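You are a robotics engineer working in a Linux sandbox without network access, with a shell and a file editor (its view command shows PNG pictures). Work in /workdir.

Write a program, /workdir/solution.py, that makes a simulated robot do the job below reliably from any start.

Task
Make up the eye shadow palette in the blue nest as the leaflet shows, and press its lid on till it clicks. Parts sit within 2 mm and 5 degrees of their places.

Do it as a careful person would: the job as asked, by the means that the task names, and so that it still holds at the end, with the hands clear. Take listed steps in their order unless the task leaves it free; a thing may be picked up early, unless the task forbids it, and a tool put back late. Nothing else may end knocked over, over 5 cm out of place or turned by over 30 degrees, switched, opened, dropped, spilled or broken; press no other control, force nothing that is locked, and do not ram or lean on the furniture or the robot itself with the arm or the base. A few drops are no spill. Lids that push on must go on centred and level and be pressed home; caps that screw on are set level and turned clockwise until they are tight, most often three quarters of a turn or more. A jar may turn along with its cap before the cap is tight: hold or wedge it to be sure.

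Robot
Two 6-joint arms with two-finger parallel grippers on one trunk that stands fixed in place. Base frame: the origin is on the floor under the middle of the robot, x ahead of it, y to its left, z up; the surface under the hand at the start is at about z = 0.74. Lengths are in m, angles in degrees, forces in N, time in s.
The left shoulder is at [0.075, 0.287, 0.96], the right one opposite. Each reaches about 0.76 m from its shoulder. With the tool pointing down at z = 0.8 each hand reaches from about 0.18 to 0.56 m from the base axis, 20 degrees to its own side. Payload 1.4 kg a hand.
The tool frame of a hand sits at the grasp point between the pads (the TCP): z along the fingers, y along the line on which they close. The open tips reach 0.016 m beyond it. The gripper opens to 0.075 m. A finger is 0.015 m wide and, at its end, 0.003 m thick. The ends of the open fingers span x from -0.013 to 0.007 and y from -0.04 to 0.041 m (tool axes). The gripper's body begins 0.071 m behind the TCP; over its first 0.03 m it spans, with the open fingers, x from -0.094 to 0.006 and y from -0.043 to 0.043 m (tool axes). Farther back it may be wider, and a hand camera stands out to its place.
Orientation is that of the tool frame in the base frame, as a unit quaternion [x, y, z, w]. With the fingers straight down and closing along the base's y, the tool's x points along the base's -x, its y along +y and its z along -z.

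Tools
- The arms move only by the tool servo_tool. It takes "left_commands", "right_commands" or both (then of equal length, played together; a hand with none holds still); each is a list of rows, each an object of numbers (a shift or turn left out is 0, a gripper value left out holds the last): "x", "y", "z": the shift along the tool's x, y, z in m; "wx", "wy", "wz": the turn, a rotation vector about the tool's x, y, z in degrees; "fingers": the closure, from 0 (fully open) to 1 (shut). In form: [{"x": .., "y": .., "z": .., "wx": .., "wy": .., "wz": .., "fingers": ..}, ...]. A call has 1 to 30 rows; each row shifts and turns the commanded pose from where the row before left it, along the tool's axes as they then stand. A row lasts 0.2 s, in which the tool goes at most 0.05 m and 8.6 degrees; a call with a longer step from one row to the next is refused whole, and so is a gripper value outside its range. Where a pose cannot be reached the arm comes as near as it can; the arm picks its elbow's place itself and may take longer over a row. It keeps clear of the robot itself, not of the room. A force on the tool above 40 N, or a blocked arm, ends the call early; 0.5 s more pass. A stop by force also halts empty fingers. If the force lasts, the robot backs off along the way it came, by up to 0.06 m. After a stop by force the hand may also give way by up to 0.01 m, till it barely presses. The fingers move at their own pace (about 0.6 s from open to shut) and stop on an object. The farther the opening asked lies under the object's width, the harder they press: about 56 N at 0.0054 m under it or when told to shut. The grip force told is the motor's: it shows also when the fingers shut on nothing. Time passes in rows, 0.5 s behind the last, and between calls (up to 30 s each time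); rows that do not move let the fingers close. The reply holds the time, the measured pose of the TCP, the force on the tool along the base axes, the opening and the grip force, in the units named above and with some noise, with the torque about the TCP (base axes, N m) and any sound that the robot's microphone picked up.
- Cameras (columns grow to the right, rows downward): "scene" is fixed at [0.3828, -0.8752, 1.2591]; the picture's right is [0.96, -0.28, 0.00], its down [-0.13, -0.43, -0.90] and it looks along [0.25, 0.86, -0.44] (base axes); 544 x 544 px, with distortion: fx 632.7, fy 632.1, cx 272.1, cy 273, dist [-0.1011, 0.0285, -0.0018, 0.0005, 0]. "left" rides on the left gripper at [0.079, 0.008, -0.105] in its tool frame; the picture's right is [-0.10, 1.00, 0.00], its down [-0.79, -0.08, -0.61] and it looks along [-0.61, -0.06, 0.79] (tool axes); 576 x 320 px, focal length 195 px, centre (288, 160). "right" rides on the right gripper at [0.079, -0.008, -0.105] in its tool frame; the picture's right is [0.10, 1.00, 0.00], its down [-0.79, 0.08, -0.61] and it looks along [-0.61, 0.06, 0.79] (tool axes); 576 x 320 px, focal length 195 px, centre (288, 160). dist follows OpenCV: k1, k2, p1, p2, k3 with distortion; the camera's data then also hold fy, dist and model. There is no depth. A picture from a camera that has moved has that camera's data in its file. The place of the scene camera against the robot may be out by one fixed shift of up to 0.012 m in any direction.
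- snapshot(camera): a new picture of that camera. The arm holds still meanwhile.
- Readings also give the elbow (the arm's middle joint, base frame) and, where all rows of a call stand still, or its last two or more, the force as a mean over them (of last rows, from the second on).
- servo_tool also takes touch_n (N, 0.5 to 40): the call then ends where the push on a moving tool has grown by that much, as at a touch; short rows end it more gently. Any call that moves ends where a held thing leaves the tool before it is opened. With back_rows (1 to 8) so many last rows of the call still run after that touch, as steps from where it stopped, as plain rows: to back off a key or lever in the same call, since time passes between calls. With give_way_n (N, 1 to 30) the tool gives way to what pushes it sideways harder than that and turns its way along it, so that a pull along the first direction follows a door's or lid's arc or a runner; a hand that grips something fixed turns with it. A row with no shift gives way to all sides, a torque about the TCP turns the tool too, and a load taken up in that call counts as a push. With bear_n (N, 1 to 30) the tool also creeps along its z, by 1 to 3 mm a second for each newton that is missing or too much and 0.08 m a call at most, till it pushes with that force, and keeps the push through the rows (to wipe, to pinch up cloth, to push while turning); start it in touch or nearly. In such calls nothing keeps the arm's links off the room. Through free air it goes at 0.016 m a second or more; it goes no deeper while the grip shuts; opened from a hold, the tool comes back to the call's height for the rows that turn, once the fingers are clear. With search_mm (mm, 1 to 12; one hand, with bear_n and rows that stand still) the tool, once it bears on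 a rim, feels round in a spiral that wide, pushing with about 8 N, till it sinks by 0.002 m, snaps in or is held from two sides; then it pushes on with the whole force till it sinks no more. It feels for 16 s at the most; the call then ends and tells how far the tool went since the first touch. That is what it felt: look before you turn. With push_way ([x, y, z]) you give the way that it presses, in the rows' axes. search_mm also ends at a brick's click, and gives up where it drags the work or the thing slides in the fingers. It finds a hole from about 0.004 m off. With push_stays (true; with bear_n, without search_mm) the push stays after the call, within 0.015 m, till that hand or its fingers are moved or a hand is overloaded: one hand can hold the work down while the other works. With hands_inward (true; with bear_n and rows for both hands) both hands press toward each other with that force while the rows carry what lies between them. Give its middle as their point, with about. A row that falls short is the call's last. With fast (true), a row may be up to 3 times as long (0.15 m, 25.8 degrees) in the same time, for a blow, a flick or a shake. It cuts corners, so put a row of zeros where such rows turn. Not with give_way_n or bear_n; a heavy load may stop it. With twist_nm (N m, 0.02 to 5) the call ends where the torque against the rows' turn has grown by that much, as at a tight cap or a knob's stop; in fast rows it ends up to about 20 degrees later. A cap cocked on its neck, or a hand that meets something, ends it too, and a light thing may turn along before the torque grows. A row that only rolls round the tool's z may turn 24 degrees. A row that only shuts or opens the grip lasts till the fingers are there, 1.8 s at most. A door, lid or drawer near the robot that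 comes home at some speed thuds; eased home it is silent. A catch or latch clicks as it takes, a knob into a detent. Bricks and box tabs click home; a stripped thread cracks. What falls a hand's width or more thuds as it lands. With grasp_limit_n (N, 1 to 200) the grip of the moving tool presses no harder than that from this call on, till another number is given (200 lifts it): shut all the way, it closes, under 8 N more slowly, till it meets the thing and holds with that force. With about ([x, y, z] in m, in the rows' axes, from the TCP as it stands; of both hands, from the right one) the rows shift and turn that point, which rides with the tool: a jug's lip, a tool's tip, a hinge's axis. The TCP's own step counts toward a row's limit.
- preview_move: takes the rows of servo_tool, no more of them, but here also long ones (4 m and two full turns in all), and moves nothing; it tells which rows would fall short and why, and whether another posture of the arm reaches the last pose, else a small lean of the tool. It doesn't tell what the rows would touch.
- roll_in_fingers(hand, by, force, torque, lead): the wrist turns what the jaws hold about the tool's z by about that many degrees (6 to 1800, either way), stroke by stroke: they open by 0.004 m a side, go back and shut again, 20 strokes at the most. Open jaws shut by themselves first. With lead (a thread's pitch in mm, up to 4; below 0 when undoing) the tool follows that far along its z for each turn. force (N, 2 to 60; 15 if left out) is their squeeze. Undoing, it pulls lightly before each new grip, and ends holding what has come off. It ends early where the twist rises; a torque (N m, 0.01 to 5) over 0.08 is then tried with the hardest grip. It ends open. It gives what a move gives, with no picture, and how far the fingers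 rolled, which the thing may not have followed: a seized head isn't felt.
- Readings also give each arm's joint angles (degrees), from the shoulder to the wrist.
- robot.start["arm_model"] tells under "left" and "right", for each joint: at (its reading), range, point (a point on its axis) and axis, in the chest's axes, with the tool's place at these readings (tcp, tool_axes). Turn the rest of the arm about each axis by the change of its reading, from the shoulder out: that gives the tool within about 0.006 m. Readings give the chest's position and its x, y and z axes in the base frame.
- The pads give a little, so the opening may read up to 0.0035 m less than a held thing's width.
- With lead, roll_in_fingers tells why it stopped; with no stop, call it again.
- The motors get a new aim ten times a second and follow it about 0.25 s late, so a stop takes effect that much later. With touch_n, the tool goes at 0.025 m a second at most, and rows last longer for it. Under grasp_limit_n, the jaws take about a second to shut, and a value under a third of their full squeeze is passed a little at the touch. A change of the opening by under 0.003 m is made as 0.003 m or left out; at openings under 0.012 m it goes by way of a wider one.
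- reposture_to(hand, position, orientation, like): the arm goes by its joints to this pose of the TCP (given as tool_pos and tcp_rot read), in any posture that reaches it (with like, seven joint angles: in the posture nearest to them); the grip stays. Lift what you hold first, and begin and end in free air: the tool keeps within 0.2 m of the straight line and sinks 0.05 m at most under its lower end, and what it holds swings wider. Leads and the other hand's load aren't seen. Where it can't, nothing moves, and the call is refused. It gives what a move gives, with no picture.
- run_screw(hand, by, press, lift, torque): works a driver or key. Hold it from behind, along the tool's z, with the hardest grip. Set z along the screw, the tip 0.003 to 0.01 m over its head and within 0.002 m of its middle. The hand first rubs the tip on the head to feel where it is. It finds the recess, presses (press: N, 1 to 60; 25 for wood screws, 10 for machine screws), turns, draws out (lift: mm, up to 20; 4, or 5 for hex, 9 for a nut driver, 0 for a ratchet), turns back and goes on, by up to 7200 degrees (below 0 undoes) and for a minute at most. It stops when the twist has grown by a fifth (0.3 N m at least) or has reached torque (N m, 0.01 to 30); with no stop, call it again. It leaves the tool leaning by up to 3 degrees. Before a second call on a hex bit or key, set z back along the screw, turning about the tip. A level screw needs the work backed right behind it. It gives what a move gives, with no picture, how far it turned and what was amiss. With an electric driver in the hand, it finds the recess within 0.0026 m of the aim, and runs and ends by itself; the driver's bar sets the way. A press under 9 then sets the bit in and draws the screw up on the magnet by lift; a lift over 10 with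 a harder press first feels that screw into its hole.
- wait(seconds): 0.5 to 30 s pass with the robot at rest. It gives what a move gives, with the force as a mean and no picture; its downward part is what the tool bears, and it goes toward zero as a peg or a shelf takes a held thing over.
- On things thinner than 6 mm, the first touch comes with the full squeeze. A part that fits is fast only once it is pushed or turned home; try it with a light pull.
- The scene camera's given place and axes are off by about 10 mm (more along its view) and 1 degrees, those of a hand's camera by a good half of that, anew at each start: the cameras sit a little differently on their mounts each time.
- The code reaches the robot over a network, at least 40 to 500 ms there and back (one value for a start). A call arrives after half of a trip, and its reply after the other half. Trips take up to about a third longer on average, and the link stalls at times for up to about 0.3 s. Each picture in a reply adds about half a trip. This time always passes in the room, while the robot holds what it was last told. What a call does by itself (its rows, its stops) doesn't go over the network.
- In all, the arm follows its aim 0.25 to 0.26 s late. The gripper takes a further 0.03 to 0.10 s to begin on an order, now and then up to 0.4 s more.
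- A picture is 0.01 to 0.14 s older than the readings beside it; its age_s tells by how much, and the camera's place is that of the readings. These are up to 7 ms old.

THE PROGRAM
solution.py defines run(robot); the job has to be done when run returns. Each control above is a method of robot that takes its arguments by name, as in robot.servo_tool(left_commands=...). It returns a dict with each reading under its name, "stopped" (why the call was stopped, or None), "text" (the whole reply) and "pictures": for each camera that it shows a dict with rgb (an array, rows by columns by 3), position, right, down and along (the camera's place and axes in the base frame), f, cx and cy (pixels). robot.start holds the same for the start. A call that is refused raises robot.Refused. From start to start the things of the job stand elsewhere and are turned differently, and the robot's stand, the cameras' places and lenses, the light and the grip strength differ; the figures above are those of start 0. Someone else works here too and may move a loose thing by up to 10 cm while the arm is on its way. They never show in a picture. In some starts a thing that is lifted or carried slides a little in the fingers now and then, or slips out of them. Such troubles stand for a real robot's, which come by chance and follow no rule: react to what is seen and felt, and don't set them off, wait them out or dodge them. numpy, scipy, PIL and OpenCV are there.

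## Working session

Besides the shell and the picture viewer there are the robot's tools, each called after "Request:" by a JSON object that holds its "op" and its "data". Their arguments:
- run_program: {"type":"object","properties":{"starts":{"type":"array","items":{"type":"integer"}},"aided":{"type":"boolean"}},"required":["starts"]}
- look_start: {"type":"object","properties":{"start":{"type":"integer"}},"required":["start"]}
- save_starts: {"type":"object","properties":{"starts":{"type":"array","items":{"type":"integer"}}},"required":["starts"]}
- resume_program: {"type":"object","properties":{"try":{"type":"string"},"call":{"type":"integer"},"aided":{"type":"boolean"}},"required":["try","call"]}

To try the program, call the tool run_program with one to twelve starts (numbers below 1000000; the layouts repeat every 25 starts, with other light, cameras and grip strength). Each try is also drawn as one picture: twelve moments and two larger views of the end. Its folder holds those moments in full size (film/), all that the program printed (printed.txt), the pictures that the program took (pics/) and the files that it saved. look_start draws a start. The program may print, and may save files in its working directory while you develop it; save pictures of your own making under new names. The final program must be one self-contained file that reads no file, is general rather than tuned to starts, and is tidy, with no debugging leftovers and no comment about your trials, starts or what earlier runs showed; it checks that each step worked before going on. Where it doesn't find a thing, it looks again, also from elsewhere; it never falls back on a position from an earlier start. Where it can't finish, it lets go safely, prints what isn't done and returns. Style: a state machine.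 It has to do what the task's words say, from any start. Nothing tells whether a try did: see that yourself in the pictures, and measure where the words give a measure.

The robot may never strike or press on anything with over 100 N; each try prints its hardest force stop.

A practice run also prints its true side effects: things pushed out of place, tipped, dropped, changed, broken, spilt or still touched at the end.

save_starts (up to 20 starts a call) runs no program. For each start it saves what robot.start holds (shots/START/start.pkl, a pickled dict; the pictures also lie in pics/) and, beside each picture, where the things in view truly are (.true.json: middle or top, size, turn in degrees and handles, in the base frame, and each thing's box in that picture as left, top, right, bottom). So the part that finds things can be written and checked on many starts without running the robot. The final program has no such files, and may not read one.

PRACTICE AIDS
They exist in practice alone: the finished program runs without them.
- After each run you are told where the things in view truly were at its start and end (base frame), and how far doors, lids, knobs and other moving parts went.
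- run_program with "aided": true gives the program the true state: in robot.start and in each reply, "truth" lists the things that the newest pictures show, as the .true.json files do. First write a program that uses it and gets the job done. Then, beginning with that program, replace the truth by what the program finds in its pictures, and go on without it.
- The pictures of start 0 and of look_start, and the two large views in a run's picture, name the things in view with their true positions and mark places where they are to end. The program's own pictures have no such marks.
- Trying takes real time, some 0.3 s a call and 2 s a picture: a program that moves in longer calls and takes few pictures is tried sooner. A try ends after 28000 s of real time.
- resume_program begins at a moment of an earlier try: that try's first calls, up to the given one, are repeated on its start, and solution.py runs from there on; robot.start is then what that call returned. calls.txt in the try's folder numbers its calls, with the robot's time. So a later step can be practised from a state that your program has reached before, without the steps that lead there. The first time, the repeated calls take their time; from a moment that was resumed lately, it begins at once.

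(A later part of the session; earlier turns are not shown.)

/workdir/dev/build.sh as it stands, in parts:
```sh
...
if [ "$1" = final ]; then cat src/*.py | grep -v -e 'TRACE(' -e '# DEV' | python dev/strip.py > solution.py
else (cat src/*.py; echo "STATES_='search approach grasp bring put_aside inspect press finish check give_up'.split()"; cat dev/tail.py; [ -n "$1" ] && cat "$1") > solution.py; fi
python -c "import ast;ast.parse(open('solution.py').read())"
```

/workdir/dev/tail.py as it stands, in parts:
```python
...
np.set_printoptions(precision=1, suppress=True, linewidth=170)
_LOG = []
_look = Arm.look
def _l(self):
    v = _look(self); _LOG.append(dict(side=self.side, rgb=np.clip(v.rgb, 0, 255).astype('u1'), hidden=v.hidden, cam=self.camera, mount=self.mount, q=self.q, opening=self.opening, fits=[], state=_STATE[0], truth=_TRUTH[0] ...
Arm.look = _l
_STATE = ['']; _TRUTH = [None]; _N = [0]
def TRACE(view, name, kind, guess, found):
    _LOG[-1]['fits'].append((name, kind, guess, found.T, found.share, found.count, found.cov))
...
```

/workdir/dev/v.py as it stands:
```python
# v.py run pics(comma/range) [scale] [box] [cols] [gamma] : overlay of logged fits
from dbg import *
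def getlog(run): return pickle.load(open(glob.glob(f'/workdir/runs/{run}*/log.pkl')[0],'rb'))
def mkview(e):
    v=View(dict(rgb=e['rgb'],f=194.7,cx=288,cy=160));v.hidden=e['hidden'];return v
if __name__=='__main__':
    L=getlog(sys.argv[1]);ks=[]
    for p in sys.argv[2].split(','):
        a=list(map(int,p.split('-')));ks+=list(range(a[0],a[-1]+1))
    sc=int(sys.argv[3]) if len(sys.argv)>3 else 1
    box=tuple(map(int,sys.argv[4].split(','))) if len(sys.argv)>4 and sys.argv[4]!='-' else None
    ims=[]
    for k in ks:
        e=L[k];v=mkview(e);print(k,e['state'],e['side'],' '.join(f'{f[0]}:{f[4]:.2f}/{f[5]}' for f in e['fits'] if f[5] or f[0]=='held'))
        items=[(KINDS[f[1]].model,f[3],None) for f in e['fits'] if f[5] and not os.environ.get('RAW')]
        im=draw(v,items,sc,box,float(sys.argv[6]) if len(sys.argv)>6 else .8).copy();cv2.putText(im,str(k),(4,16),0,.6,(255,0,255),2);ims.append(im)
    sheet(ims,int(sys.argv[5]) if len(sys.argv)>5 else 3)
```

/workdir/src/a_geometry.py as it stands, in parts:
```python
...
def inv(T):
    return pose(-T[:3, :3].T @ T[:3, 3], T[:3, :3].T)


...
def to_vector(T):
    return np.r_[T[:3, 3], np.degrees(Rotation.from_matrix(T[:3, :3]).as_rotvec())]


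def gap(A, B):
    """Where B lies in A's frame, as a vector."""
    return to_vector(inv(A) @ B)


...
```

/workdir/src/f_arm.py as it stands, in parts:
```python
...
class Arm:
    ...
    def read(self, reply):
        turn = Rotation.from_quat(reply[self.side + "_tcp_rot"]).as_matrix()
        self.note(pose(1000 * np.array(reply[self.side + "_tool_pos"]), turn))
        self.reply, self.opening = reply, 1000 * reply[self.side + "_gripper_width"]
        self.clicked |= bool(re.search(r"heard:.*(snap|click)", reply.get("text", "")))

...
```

```bash
cd /workdir; python - <<'EOF'
s=open('dev/tail.py').read()
s=s.replace("_LOG = []\n","_LOG = []\nimport builtins as _bi\n_OUT = open('dev.txt', 'w')\ndef print(*a):\n    _bi.print(*a, file=_OUT, flush=True)\n    if not str(a[0]).startswith((' ', '[')): _bi.print(*[str(x)[-300:] for x in a])\n")
open('dev/tail.py','w').write(s)
EOF
cd dev; python - <<'EOF'
from v import *
np.set_printoptions(precision=1,suppress=True,linewidth=170)
for run in ('026_start2','026_start5'):
    L=getlog(run)
    for k,e in enumerate(L[:17]):
        for f in e['fits']:
            if f[0]=='nest' and f[5]: print(run[-1],k,e['state'],e['side'],round(f[4],2),f[5],to_vector(e['cam']@f[3])[[0,1,2,5]],'guess off',gap(f[2],f[3])[:3])
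EOF
python v.py 026_start5 1,12,13 1 - 3; cp /tmp/a.png /tmp/b.png; python v.py 026_start2 1,9,14 1 - 3; python - <<'EOF'
import cv2,numpy as np
cv2.imwrite('/tmp/a.png',np.vstack([cv2.imread('/tmp/a.png'),cv2.imread('/tmp/b.png')]))
EOF
```

```text
2 1 search nest right 0.97 406 [ 404.1   27.3  756.7 -103.7] guess off [0.1 2.2 0.7]
2 9 bring case left 0.28 65 [ 396.8   30.4  762.3 -102.9] guess off [  3.7 -10.4   6.3]
2 14 search nest left 0.74 306 [ 371.1   10.5  758.5 -101.7] guess off [9.2 2.7 2.5]
2 15 bring case left 0.88 238 [ 371.7    5.8  757.9 -101.6] guess off [ 1.9 -7.   1.9]
2 16 bring case left 0.79 227 [ 374.3    7.6  756.2 -102. ] guess off [ 0.  -0.5  0.2]
5 1 search nest right 0.72 250 [442.3  29.8 758.3  29.4] guess off [-14.3  -1.3   2.3]
5 4 search case left 0.31 69 [434.5  28.2 751.2  28.4] guess off [ 0.3 -1.4 -4.8]
5 5 search case left 0.5 125 [434.   26.1 756.9  29. ] guess off [-1.9  0.1  0.9]
5 7 search case left 0.28 64 [438.   26.7 754.4  29.3] guess off [ 2.3 -1.2 -1.6]
5 12 bring case left 0.83 200 [434.6  25.6 757.3  29.1] guess off [ 0.7 -0.9  1.3]
5 13 bring case left 0.86 231 [434.8  25.1 756.1  28.9] guess off [ 0.1 -0.3  0.1]
5 14 bring case left 0.81 226 [434.6  25.7 755.5  29. ] guess off [ 0.3  0.3 -0.4]
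5 15 bring case left 0.8 243 [434.   24.4 755.9  28.9] guess off [-1.  -0.8 -0.1]
5 16 bring case left 0.78 237 [433.8  24.6 756.   28.9] guess off [-0.4 -0.1  0. ]
1 search nest right nest:0.72/250 insert:1.00/113
12 bring case left held:0.74/250 nest:0.83/200
13 bring case left held:0.77/260 nest:0.86/231
1 search nest right nest:0.97/406
9 bring case left held:0.81/236 nest:0.28/65
14 search nest left held:0.87/253 nest:0.74/306
```

View /tmp/a.png

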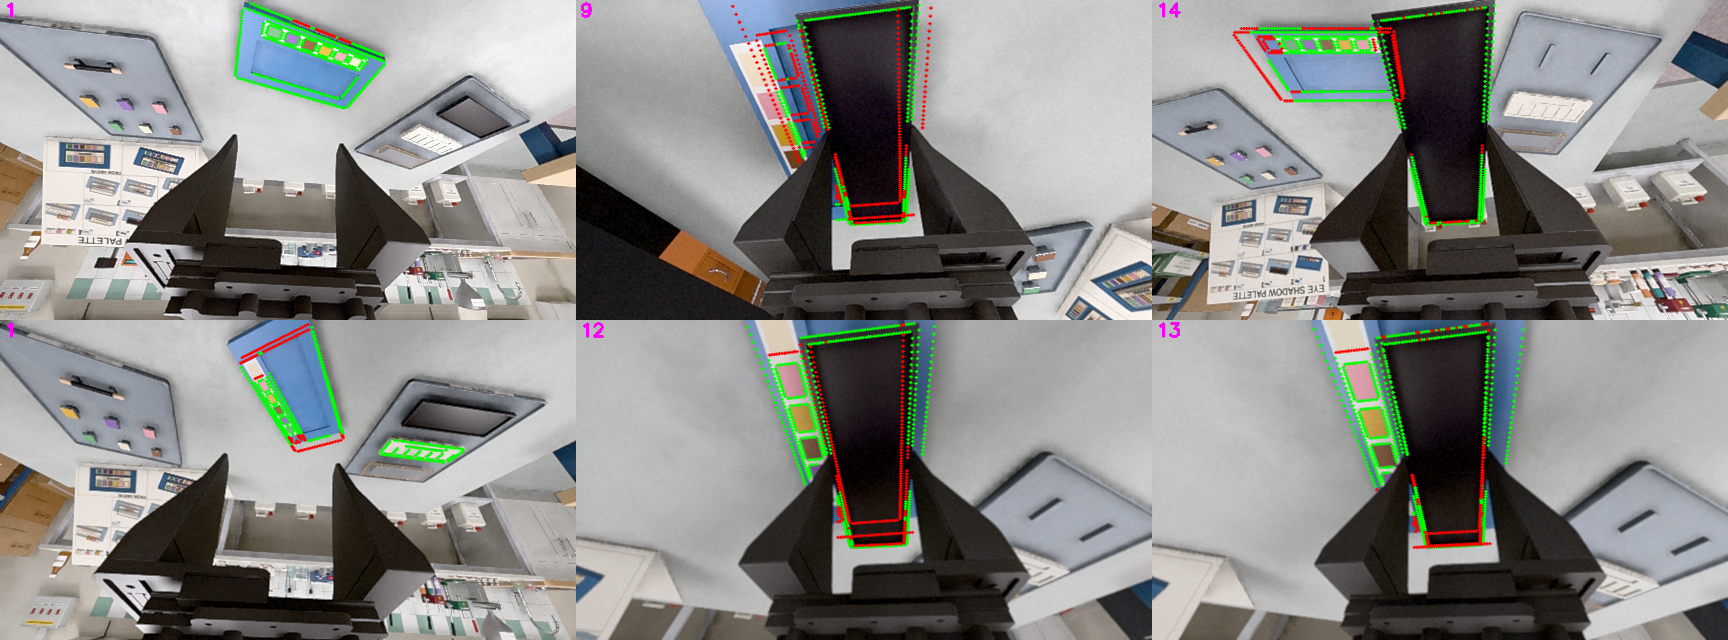

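```bash
cd /workdir/dev; python - <<'EOF'
from v import *
np.set_printoptions(precision=1,suppress=True,linewidth=170)
for run,ks,n in (('026_start7',range(34,43),'cream'),('026_start8',range(128,136),'lid'),('026_start6',range(28,32),'insert')):
    L=getlog(run)
    for k in ks:
        e=L[k]
        for f in e['fits']:
            if f[1]==n: print(run[-1],k,e['state'],e['side'],round(f[4],2),f[5],to_vector(e['cam']@f[3])[[0,1,2,5]],'tcp',(e['cam']@inv(e['mount']))[:3,3],'q',e['q'].round())
EOF
sed -n '/"stopped"\|short\|clear/p' ../runs/026_start7/calls.txt | head -5; sed -n 94,96p ../runs/026_start7/calls.txt | cut -c1-600; python v.py 026_start8 129,131,132 1 - 3
```

```text
7 34 put_aside cream right 0.0 0 [ 242.7 -137.9  793.5   59.8] tcp [ 240.4 -136.6  806.5] q [ 51.   5. 142.  25. -28. -83.]
7 34 put_aside cream right 0.0 0 [ 242.7 -137.9  793.5   59.8] tcp [ 240.4 -136.6  806.5] q [ 51.   5. 142.  25. -28. -83.]
7 35 approach cream right 0.13 4 [ 240.8 -153.9  742.5   60.6] tcp [ 246.7 -141.6  861. ] q [ 39. -10. 143.  24.   7.  16.]
7 37 search cream right 1.0 23 [ 237.3 -164.2  747.8  176.2] tcp [ 240.  -140.4  902.8] q [ 47.   4. 119.  55.   0.  27.]
7 38 approach cream right 1.0 26 [ 240.4 -168.   750.9  175.9] tcp [ 236.  -165.9  870.3] q [ 42. -14. 143.  34. -16. -46.]
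7 39 approach cream right 0.42 12 [ 236.2 -168.1  755.9  175.9] tcp [ 236.3 -166.1  849.2] q [ 42. -11. 146.  27. -16. -47.]
7 41 search cream right 1.0 22 [ 240.2 -170.2  747.2  175. ] tcp [ 255.6 -170.7  889.2] q [ 28.   5. 122.  53.   0. -36.]
7 42 approach cream right 1.0 25 [ 241.4 -167.6  748.7  175. ] tcp [ 229.3 -174.4  858.6] q [ 41. -13. 145.  32. -15. -46.]
8 128 put_aside lid left 0.42 142 [ 241.1 -142.5  784.9   -0.5] tcp [ 226.1 -139.7  792.2] q [-64.  47.  84.  36.  -5.  64.]
8 128 put_aside lid left 0.42 141 [ 241.5 -142.4  784.9   -0.6] tcp [ 226.1 -139.7  792.2] q [-64.  47.  84.  36.  -5.  64.]
8 129 approach lid left 0.43 148 [ 239.7 -146.1  754.4   -0. ] tcp [ 220.6 -148.5  815. ] q [-67.  58.  56.  65.   0.  66.]
8 131 search lid right 0.83 269 [ 237.4 -144.3  751.6    0.2] tcp [ 229.2 -105.2  856. ] q [ 55.  22. 110.  59.  -5.  23.]
8 132 approach lid left 0.42 146 [ 238.9 -145.2  753.8    0.1] tcp [ 221.1 -151.2  816.3] q [-67.  59.  54.  65.   0.  66.]
8 134 search lid right 0.86 275 [ 237.  -144.   751.5    0.2] tcp [ 227.7 -103.   855.5] q [ 56.  23. 110.  59.  -4.  23.]
8 135 approach lid left 0.44 150 [ 240.2 -144.9  754.     0.2] tcp [ 219.8 -151.2  818.4] q [-67.  58.  55.  65.   0.  66.]
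6 28 approach insert left 0.95 372 [240.  141.2 750.3  61. ] tcp [232.5 129.3 761.9] q [-32.  17. 144.  19.  -0.  93.]
6 29 grasp insert left 0.95 330 [236.9 142.4 780.7  60.8] tcp [230.3 130.1 792. ] q [-32.  10. 142.  27.  -1.  93.]
6 30 put_aside insert left 0.89 300 [267.2 141.6 800.5   2.5] tcp [253.2 140.8 812.2] q [-32.  16. 127.  36.   0.  34.]
94 174.4 s servo_tool
95 174.4 s snapshot
96 176.9 s servo_tool
129 approach lid left green:1.00/18 lid:0.43/148
131 search lid right lid:0.83/269
132 approach lid left green:1.00/18 lid:0.42/146
```

View /tmp/a.png

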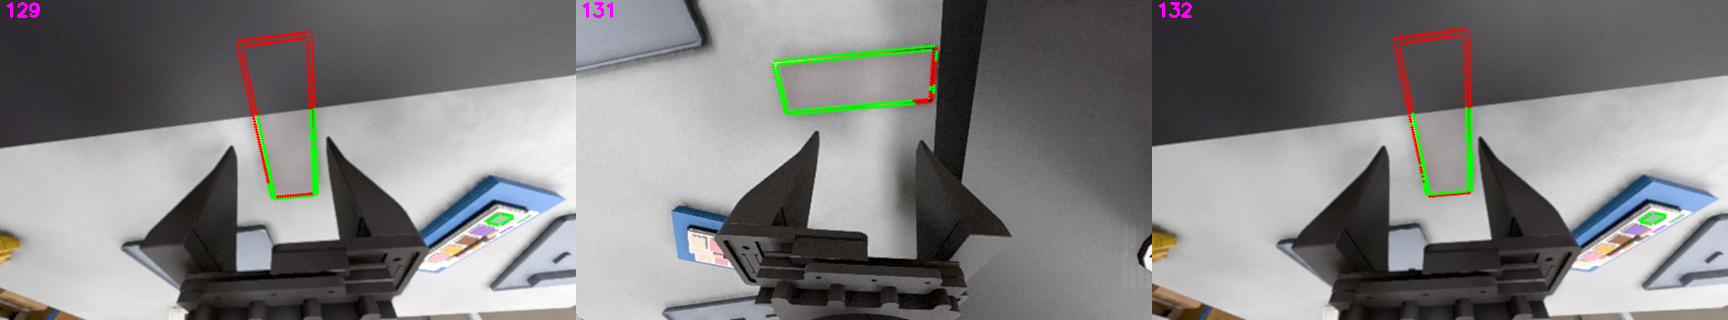

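```bash
cd /workdir && wc -l src/*.py && cat dev/build.sh dev/tail.py dev/ed.py
```

```text
  115 src/a_geometry.py
   64 src/b_arm_model.py
  159 src/c_fit.py
  154 src/d_models.py
  111 src/e_world.py
  147 src/f_arm.py
   77 src/g_find.py
   82 src/h_plan.py
  115 src/i_sight.py
  323 src/j_job.py
 1347 total
#!/bin/bash
# build.sh [final]  : concatenates src into solution.py (with dev tail unless final)
cd /workdir
if [ "$1" = final ]; then cat src/*.py | grep -v -e 'TRACE(' -e '# DEV' | python dev/strip.py > solution.py
else (cat src/*.py; echo "STATES_='search approach grasp bring put_aside inspect press finish check give_up'.split()"; cat dev/tail.py; [ -n "$1" ] && cat "$1") > solution.py; fi
python -c "import ast;ast.parse(open('solution.py').read())"

# ---- dev tail
import pickle as _pk, traceback as _tb
np.set_printoptions(precision=1, suppress=True, linewidth=170)
_LOG = []
import builtins as _bi
_OUT = open('dev.txt', 'w')
def print(*a):
    _bi.print(*a, file=_OUT, flush=True)
    if not str(a[0]).startswith((' ', '[')): _bi.print(*[str(x)[-300:] for x in a])
_look = Arm.look
def _l(self):
    v = _look(self); _LOG.append(dict(side=self.side, rgb=np.clip(v.rgb, 0, 255).astype('u1'), hidden=v.hidden, cam=self.camera, mount=self.mount, q=self.q, opening=self.opening, fits=[], state=_STATE[0], truth=_TRUTH[0], call=_N[0])); return v
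Arm.look = _l
_STATE = ['']; _TRUTH = [None]; _N = [0]
def TRACE(view, name, kind, guess, found):
    _LOG[-1]['fits'].append((name, kind, guess, found.T, found.share, found.count, found.cov))
class _R:
    def __init__(s, r): s._r = r; s.start = r.start; s.Refused = r.Refused
    def __getattr__(s, n):
        def f(**k):
            o = getattr(s._r, n)(**k); _N[0] += 1
            if n == 'snapshot': _TRUTH[0] = [t for t in o.get('truth', []) if 'palette' in t['name'] or 'shadow' in t['name']]
            if o.get('stopped'): print('   STOP', _N[0], o['stopped'])
            for line in o.get('text', '').split('\n'):
                if 'sound' in line.lower() or 'heard' in line.lower(): print('   SOUND', _N[0], line)
            return o
        return f
def _wrap(name):
    fn = getattr(Job, name)
    def g(self, *a):
        _STATE[0] = name + ' ' + str(self.wanted if name == 'search' else self.part); print('[%s c%d p%d]' % (_STATE[0], _N[0], len(_LOG))); return fn(self, *a)
    setattr(Job, name, g)
for _n in list(Job.__dict__):
    if _n in STATES_: _wrap(_n)
_run = run
def run(robot):
    try: _run(_R(robot))
    except Exception: print(_tb.format_exc())
    _pk.dump(_LOG, open('log.pkl', 'wb'))
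def sub(p,*pairs):
    p='/workdir/src/'+p;s=open(p).read()
    for a,b in pairs:
        assert s.count(a)==1,(p,s.count(a),a)
        s=s.replace(a,b)
    open(p,'w').write(s)
def between(p,a,b,new):
    p='/workdir/src/'+p;s=open(p).read()
    i=s.index(a);j=s.index(b,i) if b else len(s)
    open(p,'w').write(s[:i]+new+s[j:])
```

```bash
cd /workdir && cat src/a_geometry.py src/b_arm_model.py src/c_fit.py
```

```text
import collections
import functools
import itertools
import re

import cv2
import numpy as np
from scipy.spatial.transform import Rotation

# ---------------------------------------------------------------- poses (4 x 4; mm and degrees)


def pose(at=(0, 0, 0), turn=None):
    T = np.eye(4)
    T[:3, 3] = at
    if turn is not None:
        T[:3, :3] = turn
    return T


def shift(x=0.0, y=0.0, z=0.0):
    return pose((x, y, z))


def _turn(i, j, degrees):
    c, s = np.cos(np.radians(degrees)), np.sin(np.radians(degrees))
    T = np.eye(4)
    T[i, i], T[i, j], T[j, i], T[j, j] = c, -s, s, c
    return T


def rx(degrees):
    return _turn(1, 2, degrees)


def ry(degrees):
    return _turn(2, 0, degrees)


def rz(degrees):
    return _turn(0, 1, degrees)


def inv(T):
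    return pose(-T[:3, :3].T @ T[:3, 3], T[:3, :3].T)


def carry(T, points):
    return np.asarray(points, float) @ T[:3, :3].T + T[:3, 3]


def from_vector(v):
    """Pose of a shift v[:3] and a rotation vector v[3:]."""
    return pose(v[:3], Rotation.from_rotvec(np.radians(v[3:])).as_matrix())


def to_vector(T):
    return np.r_[T[:3, 3], np.degrees(Rotation.from_matrix(T[:3, :3]).as_rotvec())]


def gap(A, B):
    """Where B lies in A's frame, as a vector."""
    return to_vector(inv(A) @ B)


def yaw_of(T):
    return np.degrees(np.arctan2(T[1, 0], T[0, 0]))


def tilt_of(T):
    return np.degrees(np.arccos(np.clip(T[2, 2], -1, 1)))


def flat(x, y, z, yaw):
    return shift(x, y, z) @ rz(yaw)


def levelled(T):
    return flat(*T[:3, 3], yaw_of(T))


def wrap(degrees, period=360.0):
    return (degrees + period / 2) % period - period / 2


def norm(v):
    return float(np.linalg.norm(v))


def spread(*sigmas):
    return np.diag(np.square(np.asarray(sigmas, float)))


def transfer(T):
    """Maps a small motion of a frame to that of the frame at T within it."""
    R, (x, y, z) = T[:3, :3], np.radians(T[:3, 3])
    A = np.zeros((6, 6))
    A[:3, :3] = A[3:, 3:] = R.T
    A[:3, 3:] = -R.T @ np.array([[0, -z, y], [z, 0, -x], [-y, x, 0]])
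    return A


def moved_spread(cov, T):
    A = transfer(T)
    return A @ cov @ A.T


def rectangle(w, h, x=0.0, y=0.0, z=0.0):
    return np.array([[x - w / 2, y - h / 2, z], [x + w / 2, y - h / 2, z],
                     [x + w / 2, y + h / 2, z], [x - w / 2, y + h / 2, z]])


def block(w, h, depth, x=0.0, y=0.0, z=0.0):
    return np.vstack([rectangle(w, h, x, y, z), rectangle(w, h, x, y, z - depth)])

# ---------------------------------------------------------------- the arms' kinematics

SIDE = {"left": 1, "right": -1}
DOWN = pose(turn=np.diag([-1.0, 1.0, -1.0]))
WRIST_TO_TCP = shift(44.0, 0, 166.3)
UPPER_ARM, FOREARM = 264.0, norm((245.0, 60.0))
FOREARM_BEND = np.degrees(np.arctan2(60.0, 245.0))
JOINT_LOW = np.array([-148.0, -88, 18, -88, -88, -118])
JOINT_HIGH = np.array([148.0, 118, 175, 88, 88, 118])


def shoulder(side):
    return np.array([60.0, 300.0 * SIDE[side], 960.0])


def forward(side, q):
    elbow = pose(shoulder(side)) @ rz(q[0]) @ shift(x=20) @ ry(q[1]) @ shift(z=UPPER_ARM)
    wrist = elbow @ ry(q[2] - 90) @ shift(245, 0, 60) @ ry(q[3] - 90) @ shift(z=-74)
    return wrist @ rx(q[4]) @ rz(q[5]) @ DOWN @ WRIST_TO_TCP


def joints_for(side, T):
    """The joint angles for a tool pose; where it is too far away, the elbow comes out straight."""
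    wrist = (T @ inv(WRIST_TO_TCP))[:3, 3] - shoulder(side)
    base = np.degrees(np.arctan2(wrist[1], wrist[0]))
    R = rz(-base) @ T @ DOWN
    pitch, sway, roll = np.degrees([np.arctan2(R[0, 2], R[2, 2]), np.arcsin(np.clip(-R[1, 2], -1, 1)),
                                    np.arctan2(R[1, 0], R[1, 1])])
    x = np.hypot(*wrist[:2]) - 20 + 74 * np.sin(np.radians(pitch))
    z = wrist[2] + 74 * np.cos(np.radians(pitch))
    cosine = np.clip((x * x + z * z - UPPER_ARM ** 2 - FOREARM ** 2) / (2 * UPPER_ARM * FOREARM), -1, 1)
    bend = np.arccos(cosine)
    upper = np.degrees(np.arctan2(x, z) - np.arctan2(FOREARM * np.sin(bend), UPPER_ARM + FOREARM * cosine))
    elbow = np.degrees(bend) + FOREARM_BEND
    return np.array([base, upper, elbow, pitch + 180 - upper - elbow, sway, roll])


def jacobian(side, q):
    """The tool's motion in its own frame for one degree of each joint."""
    T = forward(side, q)
    return np.array([gap(T, forward(side, q + 0.01 * e)) * 100 for e in np.eye(6)]).T


def leeway(q):
    """How many degrees the joint nearest to its limit has left."""
    return float(np.minimum(q - JOINT_LOW, JOINT_HIGH - q).min())


def sweep(side, q0, q1):
    """Joint angles that carry the tool round the shoulder, at an even height and tilt."""
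    ends = []
    for q in (q0, q1):
        T, heading = forward(side, q), q[0] + q[5]
        x, y, z = T[:3, 3] - shoulder(side)
        ends.append((np.array([np.degrees(np.arctan2(y, x)), np.hypot(x, y), z, heading]), pose(turn=(rz(-heading) @ T)[:3, :3])))
    (start, tilt), (end, last_tilt) = ends
    count = int(np.ceil(max(np.abs(q1 - q0).max() / 6, 1)))
    path = []
    for share in np.arange(1, count) / count:
        bearing, radius, z, heading = start + share * (end - start)
        turn = rz(heading - bearing) @ tilt @ from_vector(share * gap(tilt, last_tilt))
        nearer = (joints_for(side, pose(shoulder(side)) @ rz(bearing) @ shift(r, 0, z) @ turn) for r in np.arange(radius, 150, -5))
        path.append(next((q for q in nearer if q[2] > min(q0[2], q1[2], 35) - 1), q0 + share * (q1 - q0)))
    return [np.clip(q, JOINT_LOW, JOINT_HIGH) for q in path] + [q1]
# ---------------------------------------------------------------- fitting edge models to pictures


class View:
    """A picture with its lens, and a mask of what hides the things looked for."""

    def __init__(self, picture, balance=1.0):
        self.rgb = (picture["rgb"] * balance).astype(np.float32)
        self.f = float(picture["f"])
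        self.centre = np.array([picture["cx"], picture["cy"]], float) - 0.5
        self.hidden = np.zeros(self.rgb.shape[:2], np.uint8)

    def project(self, points):
        return points[..., :2] / np.maximum(points[..., 2:], 1.0) * self.f + self.centre

    def cover(self, shapes, margin=2, base=None):
        """The mask with convex shapes (corner points in the camera's frame) added."""
        mask = np.zeros_like(self.hidden)
        for points in shapes:
            hull = cv2.convexHull(np.round(self.project(points) * 8).astype(np.int32))
            cv2.fillConvexPoly(mask, hull, 1, shift=3)
        if margin:
            mask = cv2.dilate(mask, cv2.getStructuringElement(cv2.MORPH_ELLIPSE, (2 * margin + 1,) * 2))
        return mask | (self.hidden if base is None else base)

    def shows(self, uv, mask, border=3):
        h, w = mask.shape
        inside = (uv[..., 0] > border) & (uv[..., 0] < w - 1 - border) & (uv[..., 1] > border) & (uv[..., 1] < h - 1 - border)
        u = np.clip(np.round(uv[..., 0]).astype(int), 0, w - 1)
        v = np.clip(np.round(uv[..., 1]).astype(int), 0, h - 1)
        return inside & (mask[v, u] == 0)

    def colours(self, uv, method=cv2.INTER_LINEAR):
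        grid = uv.reshape(uv.shape[0], -1, 2).astype(np.float32)
        out = cv2.remap(self.rgb, grid[..., 0], grid[..., 1], method, borderMode=cv2.BORDER_REPLICATE)
        return out.reshape(uv.shape[:-1] + (3,))


class Trace:
    """Points along a model's edges at one pose, with the steps in colour found across them.

    An edge is (start, end, weights): weights . colour rises by about 1 or more from its right
    side to its left side, as seen from the camera.
    """

    STEP = 0.5

    def __init__(self, view, model, T, mask):
        edges = model(inv(T)[:3, 3])
        a, b, weights = (np.array([e[i] for e in edges], float) for i in range(3))
        length = np.linalg.norm(view.project(carry(T, b)) - view.project(carry(T, a)), axis=1)
        length = np.clip(length, 1.0, 600.0)
        count = np.clip((length - 3) / 2.5, length > 3.5, 60).astype(int)
        edge = np.repeat(np.arange(len(edges)), count)
        rank = np.arange(len(edge)) - np.repeat(np.cumsum(count) - count, count)
        trim = np.minimum(1.5 / length[edge], 0.5)
        share = trim + (1 - 2 * trim) * (rank + 0.5) / count[edge]
        X = a[edge] + share[:, None] * (b - a)[edge]
        P = carry(T, X)
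        uv = view.project(P)
        along = view.project(carry(T, X + 1e-3 * (b - a)[edge])) - uv
        keep = view.shows(uv, mask) & (P[:, 2] > 20)
        self.view, self.mask = view, mask
        self.edge, self.weights, X, P, self.uv, along = (v[keep] for v in (edge, weights[edge], X, P, uv, along))
        self.fellows = np.bincount(self.edge)[self.edge]
        self.along = along / np.linalg.norm(along, axis=1, keepdims=True)
        self.normal = np.c_[self.along[:, 1], -self.along[:, 0]]
        slope = np.c_[self.normal, -(self.normal * P[:, :2]).sum(1) / P[:, 2]] * (view.f / P[:, 2:])
        slope = slope @ T[:3, :3]
        self.jacobian = np.c_[slope, np.radians(np.cross(X, slope))]

    def steps(self, reach):
        """Offsets across the edges, and the height of the step that peaks at each (else 0)."""
        s = np.arange(-reach - 1.25, reach + 1.3, self.STEP)
        line = self.uv[:, None] + s[None, :, None] * self.normal[:, None]
        band = line[:, :, None] + np.array([-1.0, 0.0, 1.0])[:, None] * self.along[:, None, None]
        level = np.einsum("nstc,nc->ns", self.view.colours(band, cv2.INTER_CUBIC), self.weights) / 3
        rise = level[:, 3:] - level[:, :-3]
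        before, here, after = rise[:, :-2], rise[:, 1:-1], rise[:, 2:]
        offset = (s[3:] + s[:-3])[1:-1] / 2
        peak = (here >= before) & (here > after) & (here > 0.35)
        peak &= self.view.shows(self.uv[:, None] + offset[None, :, None] * self.normal[:, None], self.mask, 1)
        fine = 0.5 * (before - after) / np.minimum(before - 2 * here + after, -1e-6)
        return offset + self.STEP * np.clip(fine, -1, 1), np.where(peak, here, 0.0)

    def nearest(self, reach):
        offset, height = self.steps(reach)
        best = (np.sqrt(height) * np.exp(-0.5 * (offset / reach) ** 2)).argmax(1)
        rows = np.arange(len(best))
        return offset[rows, best], np.minimum(height[rows, best], 1.0)

    def likeliest(self, cov, rng):
        """The change of pose, within the spread cov, that brings most points onto steps."""
        sigma = np.sqrt(np.einsum("ni,ij,nj->n", self.jacobian, cov, self.jacobian))
        reach = float(np.ceil(np.clip(3 * np.percentile(sigma, 85), 3, 36)))
        rows = np.arange(len(sigma))[::max(1, len(sigma) // 220)]
        height = np.minimum(self.steps(reach)[1][rows], 1.0).astype(np.float32)
        say = self.fellows[rows] ** -0.5 / np.sum(self.fellows[rows] ** -0.5)
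        J, information = self.jacobian[rows], np.linalg.inv(cov)
        root = np.linalg.cholesky(cov)
        pool = np.zeros((1, 6))
        scatter, blur = root * 1.2, max(1.0, reach / 7)
        for _ in range(6):
            near = height.copy()
            for k in range(1, int(2.5 * blur / self.STEP) + 1):
                fade = np.exp(-0.5 * (k * self.STEP / blur) ** 2)
                np.maximum(near[:, k:], fade * height[:, :-k], out=near[:, k:])
                np.maximum(near[:, :-k], fade * height[:, k:], out=near[:, :-k])
            near -= near.mean(1, keepdims=True)
            near[:, 0] = near[:, -1] = 0
            trials = np.vstack([pool, pool[rng.integers(len(pool), size=1500)] + rng.normal(size=(1500, 6)) @ scatter.T])
            cell = np.clip(np.round((trials @ J.T + reach) / self.STEP).astype(int), 0, near.shape[1] - 1)
            score = near[np.arange(len(rows)), cell] @ say - 0.006 * np.einsum("ni,ij,nj->n", trials, information, trials)
            pool = trials[np.argsort(-score)[:40]]
            blur = max(0.8, blur * 0.7)
            scatter = np.linalg.cholesky(np.linalg.inv(information / 0.5 + J.T @ J / len(J) / (0.5 * blur ** 2)))
        return pool[0]


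class Fit:
    """A fitted pose T in the camera's frame, and the share and count of the edge points that agree.

    What the picture alone says of a change d from the guess costs d.information.d / 2 - pull.d.
    """

    def __init__(self, T, cov, share=0.0, count=0, information=None, pull=None):
        self.T, self.cov, self.share, self.count = T, cov, share, count
        self.information, self.pull = information, pull

    def good(self, share=0.6, count=20):
        return self.share >= share and self.count >= count


def fit(view, model, guess, cov, mask=None, search=True):
    """Refines the pose guess (camera frame; spread cov in the model's frame) against the picture."""
    mask = view.hidden if mask is None else mask
    information, T = np.linalg.inv(cov), guess
    rng = np.random.default_rng(0)
    for scale in (1.0, 0.1) if search else ():
        trace = Trace(view, model, T, mask)
        if len(trace.uv) < 6:
            return Fit(guess, cov)
        T = T @ from_vector(trace.likeliest(cov * scale, rng))
    for reach, softness in ((2.5, 1.0), (2.0, 0.6), (1.5, 0.45), (1.5, 0.4)):
        trace = Trace(view, model, T, mask)
        if len(trace.uv) < 6:
            return Fit(guess, cov)
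        offset, height = trace.nearest(reach)
        J, change, drift = trace.jacobian, np.zeros(6), gap(guess, T)
        trust = height / (0.3 ** 2 + trace.fellows * 0.12 ** 2)
        for _ in range(5):
            weight = trust / (1 + ((offset - J @ change) / softness) ** 2) ** 2
            H = information + (J.T * weight) @ J
            change = np.linalg.solve(H, J.T @ (weight * offset) - information @ drift)
        T = T @ from_vector(change)
    agree = (np.abs(offset - J @ change) < 0.8) & (height > 0.5)
    share = float(np.average(agree, weights=trace.fellows ** -0.5))
    return Fit(T, np.linalg.inv(H), share, int(agree.sum()), H - information, H @ gap(guess, T))
```

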